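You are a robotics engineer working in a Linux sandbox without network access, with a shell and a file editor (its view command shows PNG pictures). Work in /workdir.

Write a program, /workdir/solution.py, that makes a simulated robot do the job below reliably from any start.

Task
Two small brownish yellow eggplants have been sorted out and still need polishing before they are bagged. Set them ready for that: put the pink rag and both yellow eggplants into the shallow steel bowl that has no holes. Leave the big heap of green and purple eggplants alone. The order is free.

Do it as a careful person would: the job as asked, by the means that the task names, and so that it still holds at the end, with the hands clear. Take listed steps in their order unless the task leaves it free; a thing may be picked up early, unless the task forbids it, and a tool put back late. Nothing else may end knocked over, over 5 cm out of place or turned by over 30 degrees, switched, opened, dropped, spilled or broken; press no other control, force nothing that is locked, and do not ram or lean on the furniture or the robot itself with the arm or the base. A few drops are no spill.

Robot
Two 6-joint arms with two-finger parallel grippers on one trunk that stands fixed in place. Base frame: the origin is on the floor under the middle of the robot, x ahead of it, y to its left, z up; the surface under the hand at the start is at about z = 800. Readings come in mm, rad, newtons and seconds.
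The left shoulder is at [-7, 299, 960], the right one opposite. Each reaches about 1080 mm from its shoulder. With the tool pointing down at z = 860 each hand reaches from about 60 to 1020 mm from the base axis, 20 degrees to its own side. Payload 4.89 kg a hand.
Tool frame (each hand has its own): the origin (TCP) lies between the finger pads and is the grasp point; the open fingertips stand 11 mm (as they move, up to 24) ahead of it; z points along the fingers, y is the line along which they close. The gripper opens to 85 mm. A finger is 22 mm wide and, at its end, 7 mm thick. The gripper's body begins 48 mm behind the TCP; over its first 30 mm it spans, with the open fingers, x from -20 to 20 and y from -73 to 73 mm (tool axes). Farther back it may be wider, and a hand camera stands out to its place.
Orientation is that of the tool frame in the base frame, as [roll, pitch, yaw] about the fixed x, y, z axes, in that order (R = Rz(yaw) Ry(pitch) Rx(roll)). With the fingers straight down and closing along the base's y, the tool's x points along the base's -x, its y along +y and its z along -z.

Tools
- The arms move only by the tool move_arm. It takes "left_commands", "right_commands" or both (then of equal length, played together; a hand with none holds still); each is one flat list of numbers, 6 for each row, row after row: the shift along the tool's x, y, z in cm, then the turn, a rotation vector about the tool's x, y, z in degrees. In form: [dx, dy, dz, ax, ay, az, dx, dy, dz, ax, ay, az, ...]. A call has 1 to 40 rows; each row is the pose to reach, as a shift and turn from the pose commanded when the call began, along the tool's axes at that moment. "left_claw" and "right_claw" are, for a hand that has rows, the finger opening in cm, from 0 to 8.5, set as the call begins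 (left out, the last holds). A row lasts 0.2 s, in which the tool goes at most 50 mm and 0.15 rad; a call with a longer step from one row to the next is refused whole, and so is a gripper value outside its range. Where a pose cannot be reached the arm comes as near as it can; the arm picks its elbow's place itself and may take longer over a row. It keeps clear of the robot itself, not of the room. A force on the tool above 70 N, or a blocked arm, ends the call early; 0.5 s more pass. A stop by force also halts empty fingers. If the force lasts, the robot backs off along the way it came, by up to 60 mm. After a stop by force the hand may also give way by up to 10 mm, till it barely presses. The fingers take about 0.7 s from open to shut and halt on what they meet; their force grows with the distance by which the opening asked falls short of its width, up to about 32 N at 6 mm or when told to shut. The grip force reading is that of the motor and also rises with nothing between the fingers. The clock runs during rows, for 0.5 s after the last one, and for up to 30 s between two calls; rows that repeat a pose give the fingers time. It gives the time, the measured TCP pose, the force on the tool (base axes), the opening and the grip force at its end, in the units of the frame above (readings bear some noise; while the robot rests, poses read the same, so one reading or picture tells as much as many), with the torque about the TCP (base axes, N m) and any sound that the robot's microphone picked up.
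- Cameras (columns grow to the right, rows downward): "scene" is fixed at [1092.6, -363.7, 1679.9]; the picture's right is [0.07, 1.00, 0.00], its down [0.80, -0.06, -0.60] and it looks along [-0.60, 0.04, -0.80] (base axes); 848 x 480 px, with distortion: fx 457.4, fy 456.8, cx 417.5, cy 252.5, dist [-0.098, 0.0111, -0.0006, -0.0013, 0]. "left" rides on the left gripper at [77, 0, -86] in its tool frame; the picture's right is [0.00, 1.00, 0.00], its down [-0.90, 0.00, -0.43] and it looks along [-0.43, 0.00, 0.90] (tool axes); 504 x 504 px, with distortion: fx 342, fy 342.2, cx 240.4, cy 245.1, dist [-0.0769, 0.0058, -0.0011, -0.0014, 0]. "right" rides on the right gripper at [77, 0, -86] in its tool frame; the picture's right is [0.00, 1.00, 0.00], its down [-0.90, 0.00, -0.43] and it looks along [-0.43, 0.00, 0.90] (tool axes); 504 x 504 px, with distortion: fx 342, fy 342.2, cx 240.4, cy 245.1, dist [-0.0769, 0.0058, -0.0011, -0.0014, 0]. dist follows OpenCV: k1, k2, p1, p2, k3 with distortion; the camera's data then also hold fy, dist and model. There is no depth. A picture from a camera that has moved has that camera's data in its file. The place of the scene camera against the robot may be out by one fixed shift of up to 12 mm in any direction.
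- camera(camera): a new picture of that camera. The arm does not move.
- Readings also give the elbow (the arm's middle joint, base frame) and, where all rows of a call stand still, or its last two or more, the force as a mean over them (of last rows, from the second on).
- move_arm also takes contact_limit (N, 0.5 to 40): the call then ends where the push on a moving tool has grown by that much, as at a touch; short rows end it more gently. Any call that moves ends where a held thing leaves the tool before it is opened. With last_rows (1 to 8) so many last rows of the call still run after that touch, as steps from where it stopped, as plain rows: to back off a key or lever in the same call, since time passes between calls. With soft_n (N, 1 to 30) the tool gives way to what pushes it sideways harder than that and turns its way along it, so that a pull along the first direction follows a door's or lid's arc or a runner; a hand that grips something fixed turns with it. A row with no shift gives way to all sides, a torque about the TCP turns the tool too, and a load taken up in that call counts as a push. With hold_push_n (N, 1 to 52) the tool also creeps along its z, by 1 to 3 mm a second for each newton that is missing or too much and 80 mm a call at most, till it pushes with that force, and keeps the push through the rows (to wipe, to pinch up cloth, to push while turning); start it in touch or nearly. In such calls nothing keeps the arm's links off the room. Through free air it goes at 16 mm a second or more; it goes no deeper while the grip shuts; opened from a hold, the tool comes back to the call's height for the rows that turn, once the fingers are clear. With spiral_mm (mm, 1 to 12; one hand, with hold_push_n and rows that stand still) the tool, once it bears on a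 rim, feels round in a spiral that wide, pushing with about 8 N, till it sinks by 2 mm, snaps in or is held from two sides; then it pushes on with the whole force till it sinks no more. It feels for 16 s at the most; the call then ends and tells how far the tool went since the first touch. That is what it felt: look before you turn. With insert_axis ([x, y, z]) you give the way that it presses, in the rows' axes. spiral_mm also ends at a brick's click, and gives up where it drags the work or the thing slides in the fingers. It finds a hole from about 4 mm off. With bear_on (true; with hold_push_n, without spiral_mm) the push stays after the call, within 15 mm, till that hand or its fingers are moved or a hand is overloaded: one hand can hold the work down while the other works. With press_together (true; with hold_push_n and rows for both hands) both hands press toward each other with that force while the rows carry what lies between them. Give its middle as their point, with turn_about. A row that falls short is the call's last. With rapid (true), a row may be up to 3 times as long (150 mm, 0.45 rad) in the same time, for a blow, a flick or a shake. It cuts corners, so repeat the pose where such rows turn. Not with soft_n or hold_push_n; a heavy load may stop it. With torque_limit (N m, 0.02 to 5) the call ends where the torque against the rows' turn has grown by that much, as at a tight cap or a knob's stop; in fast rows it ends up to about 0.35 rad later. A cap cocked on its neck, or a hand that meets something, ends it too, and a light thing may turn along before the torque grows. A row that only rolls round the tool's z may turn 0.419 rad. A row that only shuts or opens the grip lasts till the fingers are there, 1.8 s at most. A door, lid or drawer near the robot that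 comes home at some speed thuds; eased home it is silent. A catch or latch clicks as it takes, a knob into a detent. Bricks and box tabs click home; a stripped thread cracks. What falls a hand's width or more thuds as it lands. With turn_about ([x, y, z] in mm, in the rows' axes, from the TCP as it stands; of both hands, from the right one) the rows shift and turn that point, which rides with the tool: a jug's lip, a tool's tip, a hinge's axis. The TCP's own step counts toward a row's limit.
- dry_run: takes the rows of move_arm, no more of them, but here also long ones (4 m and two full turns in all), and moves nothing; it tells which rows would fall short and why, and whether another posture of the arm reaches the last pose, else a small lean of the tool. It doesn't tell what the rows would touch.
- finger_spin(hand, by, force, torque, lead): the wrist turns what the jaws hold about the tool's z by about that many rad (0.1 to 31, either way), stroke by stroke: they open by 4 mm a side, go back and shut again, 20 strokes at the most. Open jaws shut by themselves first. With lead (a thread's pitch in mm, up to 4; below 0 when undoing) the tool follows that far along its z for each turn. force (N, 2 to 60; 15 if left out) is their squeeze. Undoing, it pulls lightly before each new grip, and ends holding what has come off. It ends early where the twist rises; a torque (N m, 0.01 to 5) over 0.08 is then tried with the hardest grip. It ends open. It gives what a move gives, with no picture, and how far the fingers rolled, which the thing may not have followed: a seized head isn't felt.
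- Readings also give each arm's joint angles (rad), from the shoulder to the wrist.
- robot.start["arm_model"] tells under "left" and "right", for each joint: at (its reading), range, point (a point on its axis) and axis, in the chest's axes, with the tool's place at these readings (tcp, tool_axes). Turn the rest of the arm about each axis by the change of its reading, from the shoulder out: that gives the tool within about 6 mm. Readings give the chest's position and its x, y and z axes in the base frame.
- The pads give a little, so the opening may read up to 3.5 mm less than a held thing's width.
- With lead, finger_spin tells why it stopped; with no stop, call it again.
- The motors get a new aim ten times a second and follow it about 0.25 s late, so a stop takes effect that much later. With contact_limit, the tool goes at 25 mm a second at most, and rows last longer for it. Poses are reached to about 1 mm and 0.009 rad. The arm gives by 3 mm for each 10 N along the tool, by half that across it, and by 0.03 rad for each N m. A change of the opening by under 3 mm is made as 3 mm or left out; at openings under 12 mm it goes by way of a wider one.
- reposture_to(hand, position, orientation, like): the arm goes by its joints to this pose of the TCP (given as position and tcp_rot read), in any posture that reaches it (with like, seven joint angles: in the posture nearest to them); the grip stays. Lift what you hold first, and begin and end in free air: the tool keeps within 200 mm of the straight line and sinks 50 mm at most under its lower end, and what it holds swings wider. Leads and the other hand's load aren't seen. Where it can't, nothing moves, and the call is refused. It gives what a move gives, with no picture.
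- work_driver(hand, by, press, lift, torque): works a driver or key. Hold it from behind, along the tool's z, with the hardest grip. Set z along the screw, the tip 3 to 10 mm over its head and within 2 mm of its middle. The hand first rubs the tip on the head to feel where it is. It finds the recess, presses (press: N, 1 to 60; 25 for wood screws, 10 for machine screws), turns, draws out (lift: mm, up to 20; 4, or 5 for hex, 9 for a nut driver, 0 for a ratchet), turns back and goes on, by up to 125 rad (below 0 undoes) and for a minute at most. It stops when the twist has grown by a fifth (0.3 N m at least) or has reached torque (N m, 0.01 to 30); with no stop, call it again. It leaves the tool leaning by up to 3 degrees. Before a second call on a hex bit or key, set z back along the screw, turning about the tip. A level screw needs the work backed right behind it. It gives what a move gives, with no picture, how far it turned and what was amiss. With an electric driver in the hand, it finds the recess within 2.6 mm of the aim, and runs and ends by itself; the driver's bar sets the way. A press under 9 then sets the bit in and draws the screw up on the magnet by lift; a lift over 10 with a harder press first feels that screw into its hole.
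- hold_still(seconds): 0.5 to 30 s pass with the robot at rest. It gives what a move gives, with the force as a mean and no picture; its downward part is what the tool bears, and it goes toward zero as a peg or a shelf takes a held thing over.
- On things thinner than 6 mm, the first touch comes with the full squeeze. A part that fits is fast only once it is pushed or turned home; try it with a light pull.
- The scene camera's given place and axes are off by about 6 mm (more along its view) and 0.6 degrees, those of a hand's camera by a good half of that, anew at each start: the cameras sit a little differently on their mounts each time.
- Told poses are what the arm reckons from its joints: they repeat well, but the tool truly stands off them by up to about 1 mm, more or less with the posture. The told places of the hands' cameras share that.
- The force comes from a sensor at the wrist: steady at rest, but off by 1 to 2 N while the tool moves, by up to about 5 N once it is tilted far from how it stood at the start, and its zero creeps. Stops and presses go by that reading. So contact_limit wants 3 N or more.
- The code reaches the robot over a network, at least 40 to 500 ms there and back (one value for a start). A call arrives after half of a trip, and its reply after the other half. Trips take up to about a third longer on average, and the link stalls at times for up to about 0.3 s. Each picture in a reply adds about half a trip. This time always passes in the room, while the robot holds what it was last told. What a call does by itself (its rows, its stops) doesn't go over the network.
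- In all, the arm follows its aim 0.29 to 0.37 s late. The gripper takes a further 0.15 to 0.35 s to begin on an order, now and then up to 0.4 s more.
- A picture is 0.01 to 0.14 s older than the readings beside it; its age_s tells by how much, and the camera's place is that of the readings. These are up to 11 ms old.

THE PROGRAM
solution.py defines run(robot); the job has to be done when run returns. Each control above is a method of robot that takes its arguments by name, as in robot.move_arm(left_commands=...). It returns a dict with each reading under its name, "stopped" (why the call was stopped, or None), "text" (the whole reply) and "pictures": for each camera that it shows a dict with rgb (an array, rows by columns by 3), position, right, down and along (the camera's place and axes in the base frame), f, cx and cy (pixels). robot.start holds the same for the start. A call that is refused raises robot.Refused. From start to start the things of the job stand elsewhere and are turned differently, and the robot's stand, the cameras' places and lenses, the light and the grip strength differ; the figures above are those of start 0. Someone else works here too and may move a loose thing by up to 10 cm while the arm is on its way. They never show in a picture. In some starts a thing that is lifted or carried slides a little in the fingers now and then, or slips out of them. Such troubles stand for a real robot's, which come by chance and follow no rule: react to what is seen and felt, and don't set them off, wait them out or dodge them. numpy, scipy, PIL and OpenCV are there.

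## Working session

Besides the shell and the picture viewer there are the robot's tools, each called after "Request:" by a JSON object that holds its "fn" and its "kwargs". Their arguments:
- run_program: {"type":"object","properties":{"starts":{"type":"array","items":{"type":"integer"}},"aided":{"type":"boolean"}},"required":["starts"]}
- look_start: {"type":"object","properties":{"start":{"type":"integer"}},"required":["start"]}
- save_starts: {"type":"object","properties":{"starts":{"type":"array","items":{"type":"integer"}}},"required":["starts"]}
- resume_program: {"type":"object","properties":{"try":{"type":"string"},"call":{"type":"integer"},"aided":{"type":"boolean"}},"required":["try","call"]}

Start 0 reads:
time: 0.0
left_position: [560.7, -10.9, 1076.2]
left_tcp_rot: [-3.141, 0.0, -3.141]
left_ft_force: [0.0, 0.0, 0.0]
left_torque: [0.0, 0.0, 0.0]
left_gripper_width: 85.3
left_grasp_force: 0.1
left_joint angles: [0.506, 0.377, 0.0, 1.29, 1.667, 1.571, 0.506]
left_elbow: [192.9, 338.1, 1354.7]
right_position: [392.3, -535.5, 1062.1]
right_tcp_rot: [-3.14, 0.002, 3.141]
right_ft_force: [0.0, 0.0, 0.0]
right_torque: [0.0, 0.0, 0.0]
right_gripper_width: 85.3
right_grasp_force: 0.0
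right_joint angles: [-0.724, -0.396, 0.0, 2.091, 1.696, 1.571, -0.724]
right_elbow: [-58.0, -306.0, 1351.9]
chest position: [-0.1, -0.1, 960.1]
chest axes: [[1.0, -0.0002, 0.0], [0.0002, 1.0, 0.0], [0.0, 0.0, 1.0]]
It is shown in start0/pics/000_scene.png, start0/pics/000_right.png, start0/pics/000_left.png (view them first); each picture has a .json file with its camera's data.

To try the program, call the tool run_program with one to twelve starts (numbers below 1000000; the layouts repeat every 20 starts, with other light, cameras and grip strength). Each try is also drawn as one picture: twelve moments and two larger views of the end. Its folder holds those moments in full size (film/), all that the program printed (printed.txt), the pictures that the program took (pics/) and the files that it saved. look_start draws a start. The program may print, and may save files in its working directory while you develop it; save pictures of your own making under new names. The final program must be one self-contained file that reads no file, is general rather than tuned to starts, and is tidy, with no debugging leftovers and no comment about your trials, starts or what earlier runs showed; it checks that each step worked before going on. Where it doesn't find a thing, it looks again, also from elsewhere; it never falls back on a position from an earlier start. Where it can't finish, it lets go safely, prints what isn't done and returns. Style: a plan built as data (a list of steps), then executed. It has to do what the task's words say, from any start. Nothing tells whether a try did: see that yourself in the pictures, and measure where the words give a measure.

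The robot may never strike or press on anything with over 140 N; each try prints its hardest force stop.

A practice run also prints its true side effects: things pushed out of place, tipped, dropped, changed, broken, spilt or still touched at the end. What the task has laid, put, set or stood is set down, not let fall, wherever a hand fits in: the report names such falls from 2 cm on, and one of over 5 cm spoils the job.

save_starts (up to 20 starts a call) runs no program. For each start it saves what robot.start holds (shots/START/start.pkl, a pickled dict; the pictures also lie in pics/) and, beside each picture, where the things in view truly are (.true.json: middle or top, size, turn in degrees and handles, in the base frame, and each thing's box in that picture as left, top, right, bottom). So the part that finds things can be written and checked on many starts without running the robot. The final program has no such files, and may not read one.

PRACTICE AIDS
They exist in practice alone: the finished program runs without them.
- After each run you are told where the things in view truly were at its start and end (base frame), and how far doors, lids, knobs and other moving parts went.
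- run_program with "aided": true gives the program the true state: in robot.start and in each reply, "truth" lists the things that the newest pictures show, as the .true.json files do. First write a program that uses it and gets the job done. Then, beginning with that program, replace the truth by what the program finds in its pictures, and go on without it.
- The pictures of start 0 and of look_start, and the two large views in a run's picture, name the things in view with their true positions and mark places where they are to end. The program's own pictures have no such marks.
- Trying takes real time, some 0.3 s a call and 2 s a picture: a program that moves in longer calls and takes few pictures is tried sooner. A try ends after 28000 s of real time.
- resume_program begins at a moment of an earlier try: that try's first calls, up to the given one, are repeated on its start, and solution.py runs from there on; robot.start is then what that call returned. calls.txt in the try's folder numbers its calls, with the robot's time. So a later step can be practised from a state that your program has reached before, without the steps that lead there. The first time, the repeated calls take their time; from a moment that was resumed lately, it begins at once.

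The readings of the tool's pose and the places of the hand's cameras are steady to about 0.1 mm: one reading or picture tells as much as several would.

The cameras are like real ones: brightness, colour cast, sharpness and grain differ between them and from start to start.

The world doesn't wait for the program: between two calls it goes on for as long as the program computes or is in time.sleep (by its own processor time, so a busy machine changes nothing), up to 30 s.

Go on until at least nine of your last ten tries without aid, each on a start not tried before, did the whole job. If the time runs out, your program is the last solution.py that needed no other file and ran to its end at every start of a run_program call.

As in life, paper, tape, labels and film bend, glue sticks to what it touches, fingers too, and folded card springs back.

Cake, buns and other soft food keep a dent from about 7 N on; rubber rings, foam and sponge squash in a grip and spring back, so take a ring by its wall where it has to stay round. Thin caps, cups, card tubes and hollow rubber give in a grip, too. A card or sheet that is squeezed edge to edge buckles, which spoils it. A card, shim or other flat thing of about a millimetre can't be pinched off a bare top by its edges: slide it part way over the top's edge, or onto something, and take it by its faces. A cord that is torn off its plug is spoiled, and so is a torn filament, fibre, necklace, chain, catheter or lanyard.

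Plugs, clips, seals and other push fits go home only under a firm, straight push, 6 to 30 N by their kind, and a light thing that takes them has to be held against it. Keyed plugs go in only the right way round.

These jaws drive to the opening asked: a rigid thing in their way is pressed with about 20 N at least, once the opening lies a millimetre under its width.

```bash
cd /workdir; ls -laR . | head -50; cat start0/pics/*.json; nproc; python -c "import cv2,scipy,numpy;print(cv2.__version__,scipy.__version__,numpy.__version__)"; pip list 2>/dev/null
```

```text
.:
total 16
drwxr-xr-x  4 agent agent 4096 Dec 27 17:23 .
drwxr-xr-x 22 root  root  4096 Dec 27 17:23 ..
drwxr-xr-x  2 agent agent 4096 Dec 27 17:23 pics
drwxr-xr-x  3 agent agent 4096 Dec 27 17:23 start0

./pics:
total 8
drwxr-xr-x 2 agent agent 4096 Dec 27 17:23 .
drwxr-xr-x 4 agent agent 4096 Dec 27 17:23 ..

./start0:
total 12
drwxr-xr-x 3 agent agent 4096 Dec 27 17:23 .
drwxr-xr-x 4 agent agent 4096 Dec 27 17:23 ..
drwxr-xr-x 2 agent agent 4096 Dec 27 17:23 pics

./start0/pics:
total 1180
drwxr-xr-x 2 agent agent   4096 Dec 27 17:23 .
drwxr-xr-x 3 agent agent   4096 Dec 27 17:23 ..
-rw-r--r-- 1 agent agent    266 Jan  1  1970 000_left.json
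-rw-r--r-- 1 agent agent 289585 Jan  1  1970 000_left.png
-rw-r--r-- 1 agent agent    274 Jan  1  1970 000_right.json
-rw-r--r-- 1 agent agent 287979 Jan  1  1970 000_right.png
-rw-r--r-- 1 agent agent    276 Jan  1  1970 000_scene.json
-rw-r--r-- 1 agent agent 603614 Jan  1  1970 000_scene.png
{"position": [483.3, -11.1, 1162.3], "right": [-0.0, 1.0, 0.0001], "down": [0.9021, 0.0, 0.4314], "along": [0.4314, 0.0001, -0.9021], "f": 342.0, "cx": 240.4, "cy": 245.1, "fy": 342.2, "dist": [-0.0769, 0.0058, -0.0011, -0.0014, 0], "model": "radial", "age_s": 0.02}{"position": [316.0, -536.1, 1147.9], "right": [-0.0003, 1.0, -0.0011], "down": [0.902, 0.0008, 0.4319], "along": [0.4319, -0.0009, -0.902], "f": 342.0, "cx": 240.4, "cy": 245.1, "fy": 342.2, "dist": [-0.0769, 0.0058, -0.0011, -0.0014, 0], "model": "radial", "age_s": 0.044}{"position": [1092.6, -363.7, 1679.9], "right": [0.0727, 0.9974, 0.0], "down": [0.7987, -0.0583, -0.5989], "along": [-0.5973, 0.0436, -0.8008], "f": 457.4, "cx": 417.5, "cy": 252.5, "fy": 456.8, "dist": [-0.098, 0.0111, -0.0006, -0.0013, 0], "model": "radial", "age_s": 0.086}2
4.12.0 1.16.1 2.3.5
```

View /workdir/start0/pics/000_scene.png

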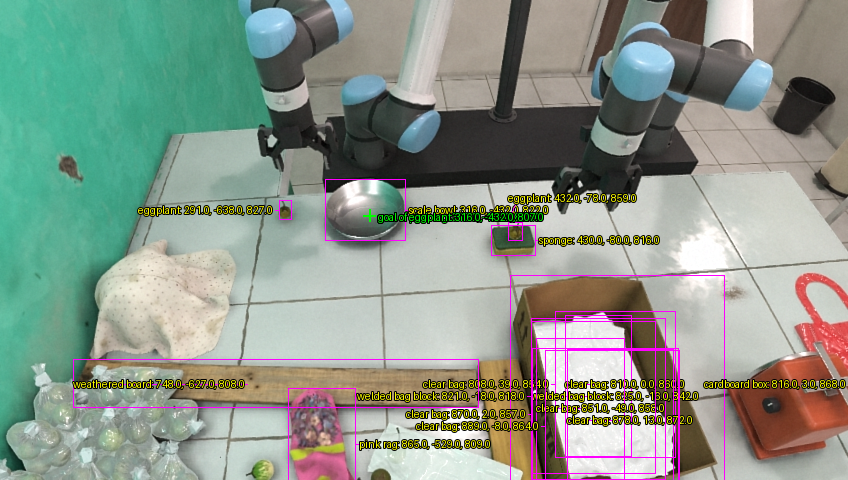

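View /workdir/start0/pics/000_right.png

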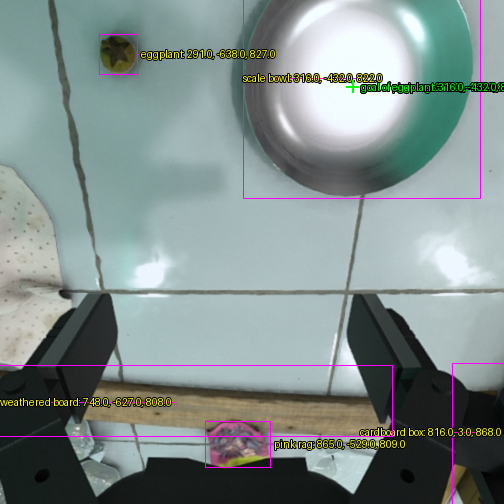

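View /workdir/start0/pics/000_left.png

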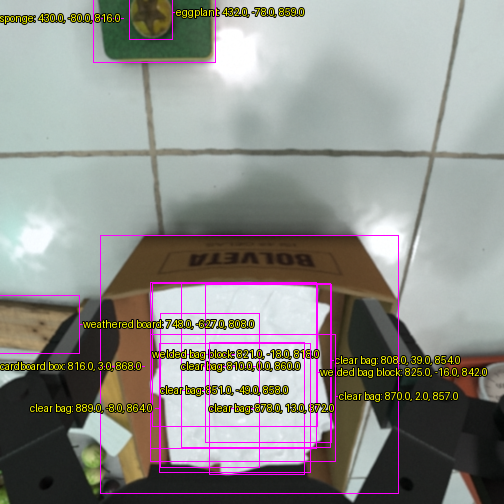

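Request:
{"fn": "save_starts", "kwargs": {"starts": [0,1,2,3,4,5,6,7,8,9,10,11,12,13,14,15,16,17,18,19]}}

```text
shots/0: start.pkl, pics/000_scene.true.json, pics/000_right.true.json, pics/000_left.true.json
shots/1: start.pkl, pics/000_scene.true.json, pics/000_right.true.json, pics/000_left.true.json
shots/2: start.pkl, pics/000_scene.true.json, pics/000_right.true.json, pics/000_left.true.json
shots/3: start.pkl, pics/000_scene.true.json, pics/000_right.true.json, pics/000_left.true.json
shots/4: start.pkl, pics/000_scene.true.json, pics/000_right.true.json, pics/000_left.true.json
shots/5: start.pkl, pics/000_scene.true.json, pics/000_right.true.json, pics/000_left.true.json
shots/6: start.pkl, pics/000_scene.true.json, pics/000_right.true.json, pics/000_left.true.json
shots/7: start.pkl, pics/000_scene.true.json, pics/000_right.true.json, pics/000_left.true.json
shots/8: start.pkl, pics/000_scene.true.json, pics/000_right.true.json, pics/000_left.true.json
shots/9: start.pkl, pics/000_scene.true.json, pics/000_right.true.json, pics/000_left.true.json
shots/10: start.pkl, pics/000_scene.true.json, pics/000_right.true.json, pics/000_left.true.json
shots/11: start.pkl, pics/000_scene.true.json, pics/000_right.true.json, pics/000_left.true.json
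shots/12: start.pkl, pics/000_scene.true.json, pics/000_right.true.json, pics/000_left.true.json
shots/13: start.pkl, pics/000_scene.true.json, pics/000_right.true.json, pics/000_left.true.json
shots/14: start.pkl, pics/000_scene.true.json, pics/000_right.true.json, pics/000_left.true.json
shots/15: start.pkl, pics/000_scene.true.json, pics/000_right.true.json, pics/000_left.true.json
shots/16: start.pkl, pics/000_scene.true.json, pics/000_right.true.json, pics/000_left.true.json
shots/17: start.pkl, pics/000_scene.true.json, pics/000_right.true.json, pics/000_left.true.json
shots/18: start.pkl, pics/000_scene.true.json, pics/000_right.true.json, pics/000_left.true.json
shots/19: start.pkl, pics/000_scene.true.json, pics/000_right.true.json, pics/000_left.true.json
```

```bash
cd /workdir; ls shots/0 shots/0/pics; cat shots/0/pics/000_scene.true.json; echo; python -c "
import pickle
s=pickle.load(open('shots/0/start.pkl','rb'))
for k,v in s.items():
    if k=='pictures':
        for c,p in v.items(): print(c,{a:(b if a!='rgb' else b.shape) for a,b in p.items()})
    else: print(k,repr(v))
"
python - <<'E'
import pickle,numpy as np,cv2
ims=[]
for i in range(20):
    s=pickle.load(open(f'shots/{i}/start.pkl','rb'))
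    im=np.ascontiguousarray(s['pictures']['scene']['rgb'][:,:,::-1])
    cv2.putText(im,str(i),(10,30),0,1,(0,0,255),2)
    ims.append(im)
import os
os.makedirs('v',exist_ok=True)
for k in range(5):
    a=ims[4*k:4*k+4]
    cv2.imwrite(f'v/m{k}.png',np.vstack([np.hstack(a[:2]),np.hstack(a[2:])]))
E
```

```text
shots/0:
pics
start.pkl

shots/0/pics:
000_left.json
000_left.png
000_left.true.json
000_right.json
000_right.png
000_right.true.json
000_scene.json
000_scene.png
000_scene.true.json
{"time_s": 0.0, "things": [{"name": "pink rag", "centre": [865.0, -529.0, 809.0], "corners": [[965.0, -547.0, 807.0], [936.0, -461.0, 801.0], [771.0, -520.0, 819.0], [792.0, -580.0, 815.0]], "top_z": 824.0, "own_corners": [[798.0, -494.0, 801.0], [803.0, -587.0, 801.0], [948.0, -554.0, 801.0], [936.0, -461.0, 801.0]], "lies_open": 0.46, "box": [288, 388, 355, 502]}, {"name": "scale bowl", "centre": [316.0, -432.0, 822.0], "size": [196.0, 191.0, 43.0], "yaw": 89.0, "tilt": 0, "foot_top_z": [800.0, 843.0], "box": [325, 179, 405, 240]}, {"name": "eggplant", "centre": [432.0, -78.0, 859.0], "size": [33.0, 33.0, 57.0], "yaw": -90.0, "tilt": 4, "foot_top_z": [830.0, 889.0], "box": [508, 222, 522, 240]}, {"name": "eggplant", "centre": [291.0, -638.0, 827.0], "size": [32.0, 31.0, 56.0], "yaw": 76.0, "tilt": 14, "foot_top_z": [794.0, 859.0], "box": [279, 200, 291, 219]}, {"name": "sponge", "centre": [430.0, -80.0, 816.0], "corners": [[460.0, -125.0, 803.0], [460.0, -35.0, 803.0], [400.0, -35.0, 803.0], [400.0, -125.0, 803.0]], "top_z": 832.0, "box": [491, 225, 535, 255]}, {"name": "clear bag", "centre": [810.0, 0.0, 860.0], "corners": [[948.0, 17.0, 861.0], [705.0, 92.0, 854.0], [668.0, -6.0, 858.0], [919.0, -89.0, 864.0]], "top_z": 868.0, "own_corners": [[705.0, 92.0, 854.0], [668.0, -6.0, 858.0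], [919.0, -89.0, 864.0], [948.0, 17.0, 861.0]], "lies_open": 0.95, "box": [565, 315, 631, 456]}, {"name": "clear bag", "centre": [808.0, 39.0, 854.0], "corners": [[951.0, 18.0, 854.0], [922.0, 122.0, 838.0], [663.0, 60.0, 856.0], [692.0, -49.0, 857.0]], "top_z": 860.0, "own_corners": [[663.0, 60.0, 856.0], [692.0, -49.0, 857.0], [951.0, 18.0, 854.0], [922.0, 122.0, 838.0]], "lies_open": 0.99, "box": [555, 311, 675, 457]}, {"name": "cardboard box", "centre": [816.0, 3.0, 868.0], "size": [253.0, 388.0, 136.0], "yaw": -90.0, "tilt": 0, "foot_top_z": [800.0, 936.0], "box": [510, 275, 724, 495]}, {"name": "welded bag block", "centre": [825.0, -16.0, 842.0], "size": [182.0, 291.0, 24.0], "yaw": -89.0, "tilt": 0, "foot_top_z": [830.0, 854.0], "box": [531, 318, 665, 479]}, {"name": "clear bag", "centre": [851.0, -49.0, 858.0], "corners": [[984.0, -9.0, 858.0], [720.0, 14.0, 856.0], [714.0, -97.0, 856.0], [976.0, -105.0, 876.0]], "top_z": 880.0, "own_corners": [[720.0, 14.0, 856.0], [714.0, -97.0, 856.0], [976.0, -105.0, 876.0], [984.0, -9.0, 858.0]], "lies_open": 0.97, "box": [536, 338, 624, 479]}, {"name": "welded bag block", "centre": [821.0, -18.0, 818.0], "size": [184.0, 301.0, 24.0], "yaw": -90.0, "tilt": 0, "foot_top_z": [806.0, 830.0], "box": [531, 321, 655, 473]}, {"name": "clear bag", "centre": [878.0, 13.0, 872.0], "corners": [[995.0, -27.0, 871.0], [991.0, 73.0, 867.0], [757.0, 66.0, 862.0], [751.0, -43.0, 860.0]], "top_z": 894.0, "own_corners": [[757.0, 66.0, 862.0], [751.0, -43.0, 860.0], [995.0, -27.0, 871.0], [991.0, 73.0, 867.0]], "lies_open": 0.87, "box": [567, 349, 673, 486]}, {"name": "clear bag", "centre": [870.0, 2.0, 857.0], "corners": [[993.0, 66.0, 868.0], [913.0, 122.0, 859.0], [740.0, -63.0, 861.0], [825.0, -132.0, 862.0]], "top_z": 868.0, "own_corners":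 [[740.0, -63.0, 861.0], [825.0, -132.0, 862.0], [993.0, 66.0, 868.0], [913.0, 122.0, 859.0]], "lies_open": 0.96, "box": [532, 348, 678, 481]}, {"name": "clear bag", "centre": [889.0, -8.0, 864.0], "corners": [[998.0, -3.0, 888.0], [981.0, 93.0, 860.0], [749.0, -11.0, 865.0], [792.0, -110.0, 865.0]], "top_z": 893.0, "own_corners": [[749.0, -11.0, 865.0], [792.0, -110.0, 865.0], [999.0, 1.0, 893.0], [981.0, 93.0, 860.0]], "lies_open": 0.89, "box": [545, 350, 679, 486]}, {"name": "weathered board", "centre": [748.0, -627.0, 808.0], "size": [815.0, 75.0, 16.0], "yaw": -95.0, "tilt": 0, "foot_top_z": [800.0, 816.0], "box": [73, 359, 478, 407]}]}
stopped None
text 'time: 0.0\nleft_position: [560.7, -10.9, 1076.2]\nleft_tcp_rot: [-3.141, 0.0, -3.141]\nleft_ft_force: [0.0, 0.0, 0.0]\nleft_torque: [0.0, 0.0, 0.0]\nleft_gripper_width: 85.3\nleft_grasp_force: 0.1\nleft_joint angles: [0.506, 0.377, 0.0, 1.29, 1.667, 1.571, 0.506]\nleft_elbow: [192.9, 338.1, 1354.7]\nright_position: [392.3, -535.5, 1062.1]\nright_tcp_rot: [-3.14, 0.002, 3.141]\nright_ft_force: [0.0, 0.0, 0.0]\nright_torque: [0.0, 0.0, 0.0]\nright_gripper_width: 85.3\nright_grasp_force: 0.0\nright_joint angles: [-0.724, -0.396, 0.0, 2.091, 1.696, 1.571, -0.724]\nright_elbow: [-58.0, -306.0, 1351.9]\nchest position: [-0.1, -0.1, 960.1]\nchest axes: [[1.0, -0.0002, 0.0], [0.0002, 1.0, 0.0], [0.0, 0.0, 1.0]]'
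time 0.0
left_position [560.7, -10.9, 1076.2]
left_tcp_rot [-3.141, 0.0, -3.141]
left_ft_force [0.0, 0.0, 0.0]
left_torque [0.0, 0.0, 0.0]
left_gripper_width 85.3
left_grasp_force 0.1
left_joint angles [0.506, 0.377, 0.0, 1.29, 1.667, 1.571, 0.506]
left_elbow [192.9, 338.1, 1354.7]
right_position [392.3, -535.5, 1062.1]
right_tcp_rot [-3.14, 0.002, 3.141]
right_ft_force [0.0, 0.0, 0.0]
right_torque [0.0, 0.0, 0.0]
right_gripper_width 85.3
right_grasp_force 0.0
right_joint angles [-0.724, -0.396, 0.0, 2.091, 1.696, 1.571, -0.724]
right_elbow [-58.0, -306.0, 1351.9]
chest position [-0.1, -0.1, 960.1]
chest axes [[1.0, -0.0002, 0.0], [0.0002, 1.0, 0.0], [0.0, 0.0, 1.0]]
scene {'position': array([1092.6, -363.7, 1679.9]), 'right': array([0.0727, 0.9974, 0.    ]), 'down': array([ 0.7987, -0.0583, -0.5989]), 'along': array([-0.5973,  0.0436, -0.8008]), 'f': 457.4, 'cx': 417.5, 'cy': 252.5, 'fy': 456.8, 'dist': array([-0.098 ,  0.0111, -0.0006, -0.0013,  0.    ]), 'model': 'radial', 'age_s': 0.086, 'rgb': (480, 848, 3)}
right {'position': array([ 316. , -536.1, 1147.9]), 'right': array([-3.0e-04,  1.0e+00, -1.1e-03]), 'down': array([9.020e-01, 8.000e-04, 4.319e-01]), 'along': array([ 4.319e-01, -9.000e-04, -9.020e-01]), 'f': 342.0, 'cx': 240.4, 'cy': 245.1, 'fy': 342.2, 'dist': array([-0.0769,  0.0058, -0.0011, -0.0014,  0.    ]), 'model': 'radial', 'age_s': 0.044, 'rgb': (504, 504, 3)}
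left {'position': array([ 483.3,  -11.1, 1162.3]), 'right': array([-0.e+00,  1.e+00,  1.e-04]), 'down': array([0.9021, 0.    , 0.4314]), 'along': array([ 4.314e-01,  1.000e-04, -9.021e-01]), 'f': 342.0, 'cx': 240.4, 'cy': 245.1, 'fy': 342.2, 'dist': array([-0.0769,  0.0058, -0.0011, -0.0014,  0.    ]), 'model': 'radial', 'age_s': 0.02, 'rgb': (504, 504, 3)}
arm_model {'left': {'at': [0.50615, 0.37629, 0.0, 1.28945, 1.66627, 1.57062, 0.50615], 'range': [[-2.96706, 2.96706], [-1.65806, 1.95477], [0.0, 0.0], [0.03491, 2.86234], [-1.15192, 4.76475], [-2.96706, 2.96706], [-3.05433, 3.05433]], 'point': [[60.0, 420.0, 0.0], [-6.9, 299.3, 0.0], [-6.9, 299.3, 0.0], [193.2, 338.1, 395.3], [534.5, 149.0, 358.1], [473.0, 37.9, 358.1], [560.5, -10.6, 258.1]], 'axis': [[0.0, 0.0, -1.0], [0.4848, 0.8746, 0.0], [0.0, 0.0, 0.0], [0.4848, 0.8746, 0.0], [-0.4848, -0.8746, 0.0], [0.8746, -0.4848, 0.0004], [-0.0003, 0.0003, 1.0]], 'slides': [False, False, False, False, False, False, False], 'tcp': [560.5, -10.7, 116.1], 'tool_axes': [[-1.0, 0.0001, -0.0003], [0.0001, 1.0, -0.0003], [0.0003, -0.0003, -1.0]]}, 'right': {'at': [-0.72484, -0.39636, 0.0, 2.09003, 1.69576, 1.57132, -0.72501], 'range': [[-2.96706, 2.96706], [-1.65806, 1.95477], [0.0, 0.0], [0.03491, 2.86234], [-1.15192, 4.76475], [-2.96706, 2.96706], [-3.05433, 3.05433]], 'point': [[60.0, -420.0, 0.0], [151.5, -316.7, 0.0], [151.5, -316.7, 0.0], [-58.2, -306.0, 392.0], [233.0, -563.9, 344.0], [317.2, -468.8, 344.0], [392.2, -535.3, 244.2]], 'axis': [[0.0, 0.0, 1.0], [0.663, 0.7487, 0.0], [0.0, 0.0, 0.0], [0.663, 0.7487, 0.0], [-0.663, -0.7487, 0.0], [-0.7486, 0.663, -0.0021], [0.0012, -0.0018, -1.0]], 'slides': [False, False, False, False, False, False, False], 'tcp': [392.4, -535.5, 102.1], 'tool_axes': [[-1.0, -0.0003, -0.0012],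 [-0.0003, 1.0, -0.0018], [0.0012, -0.0018, -1.0]]}}
```

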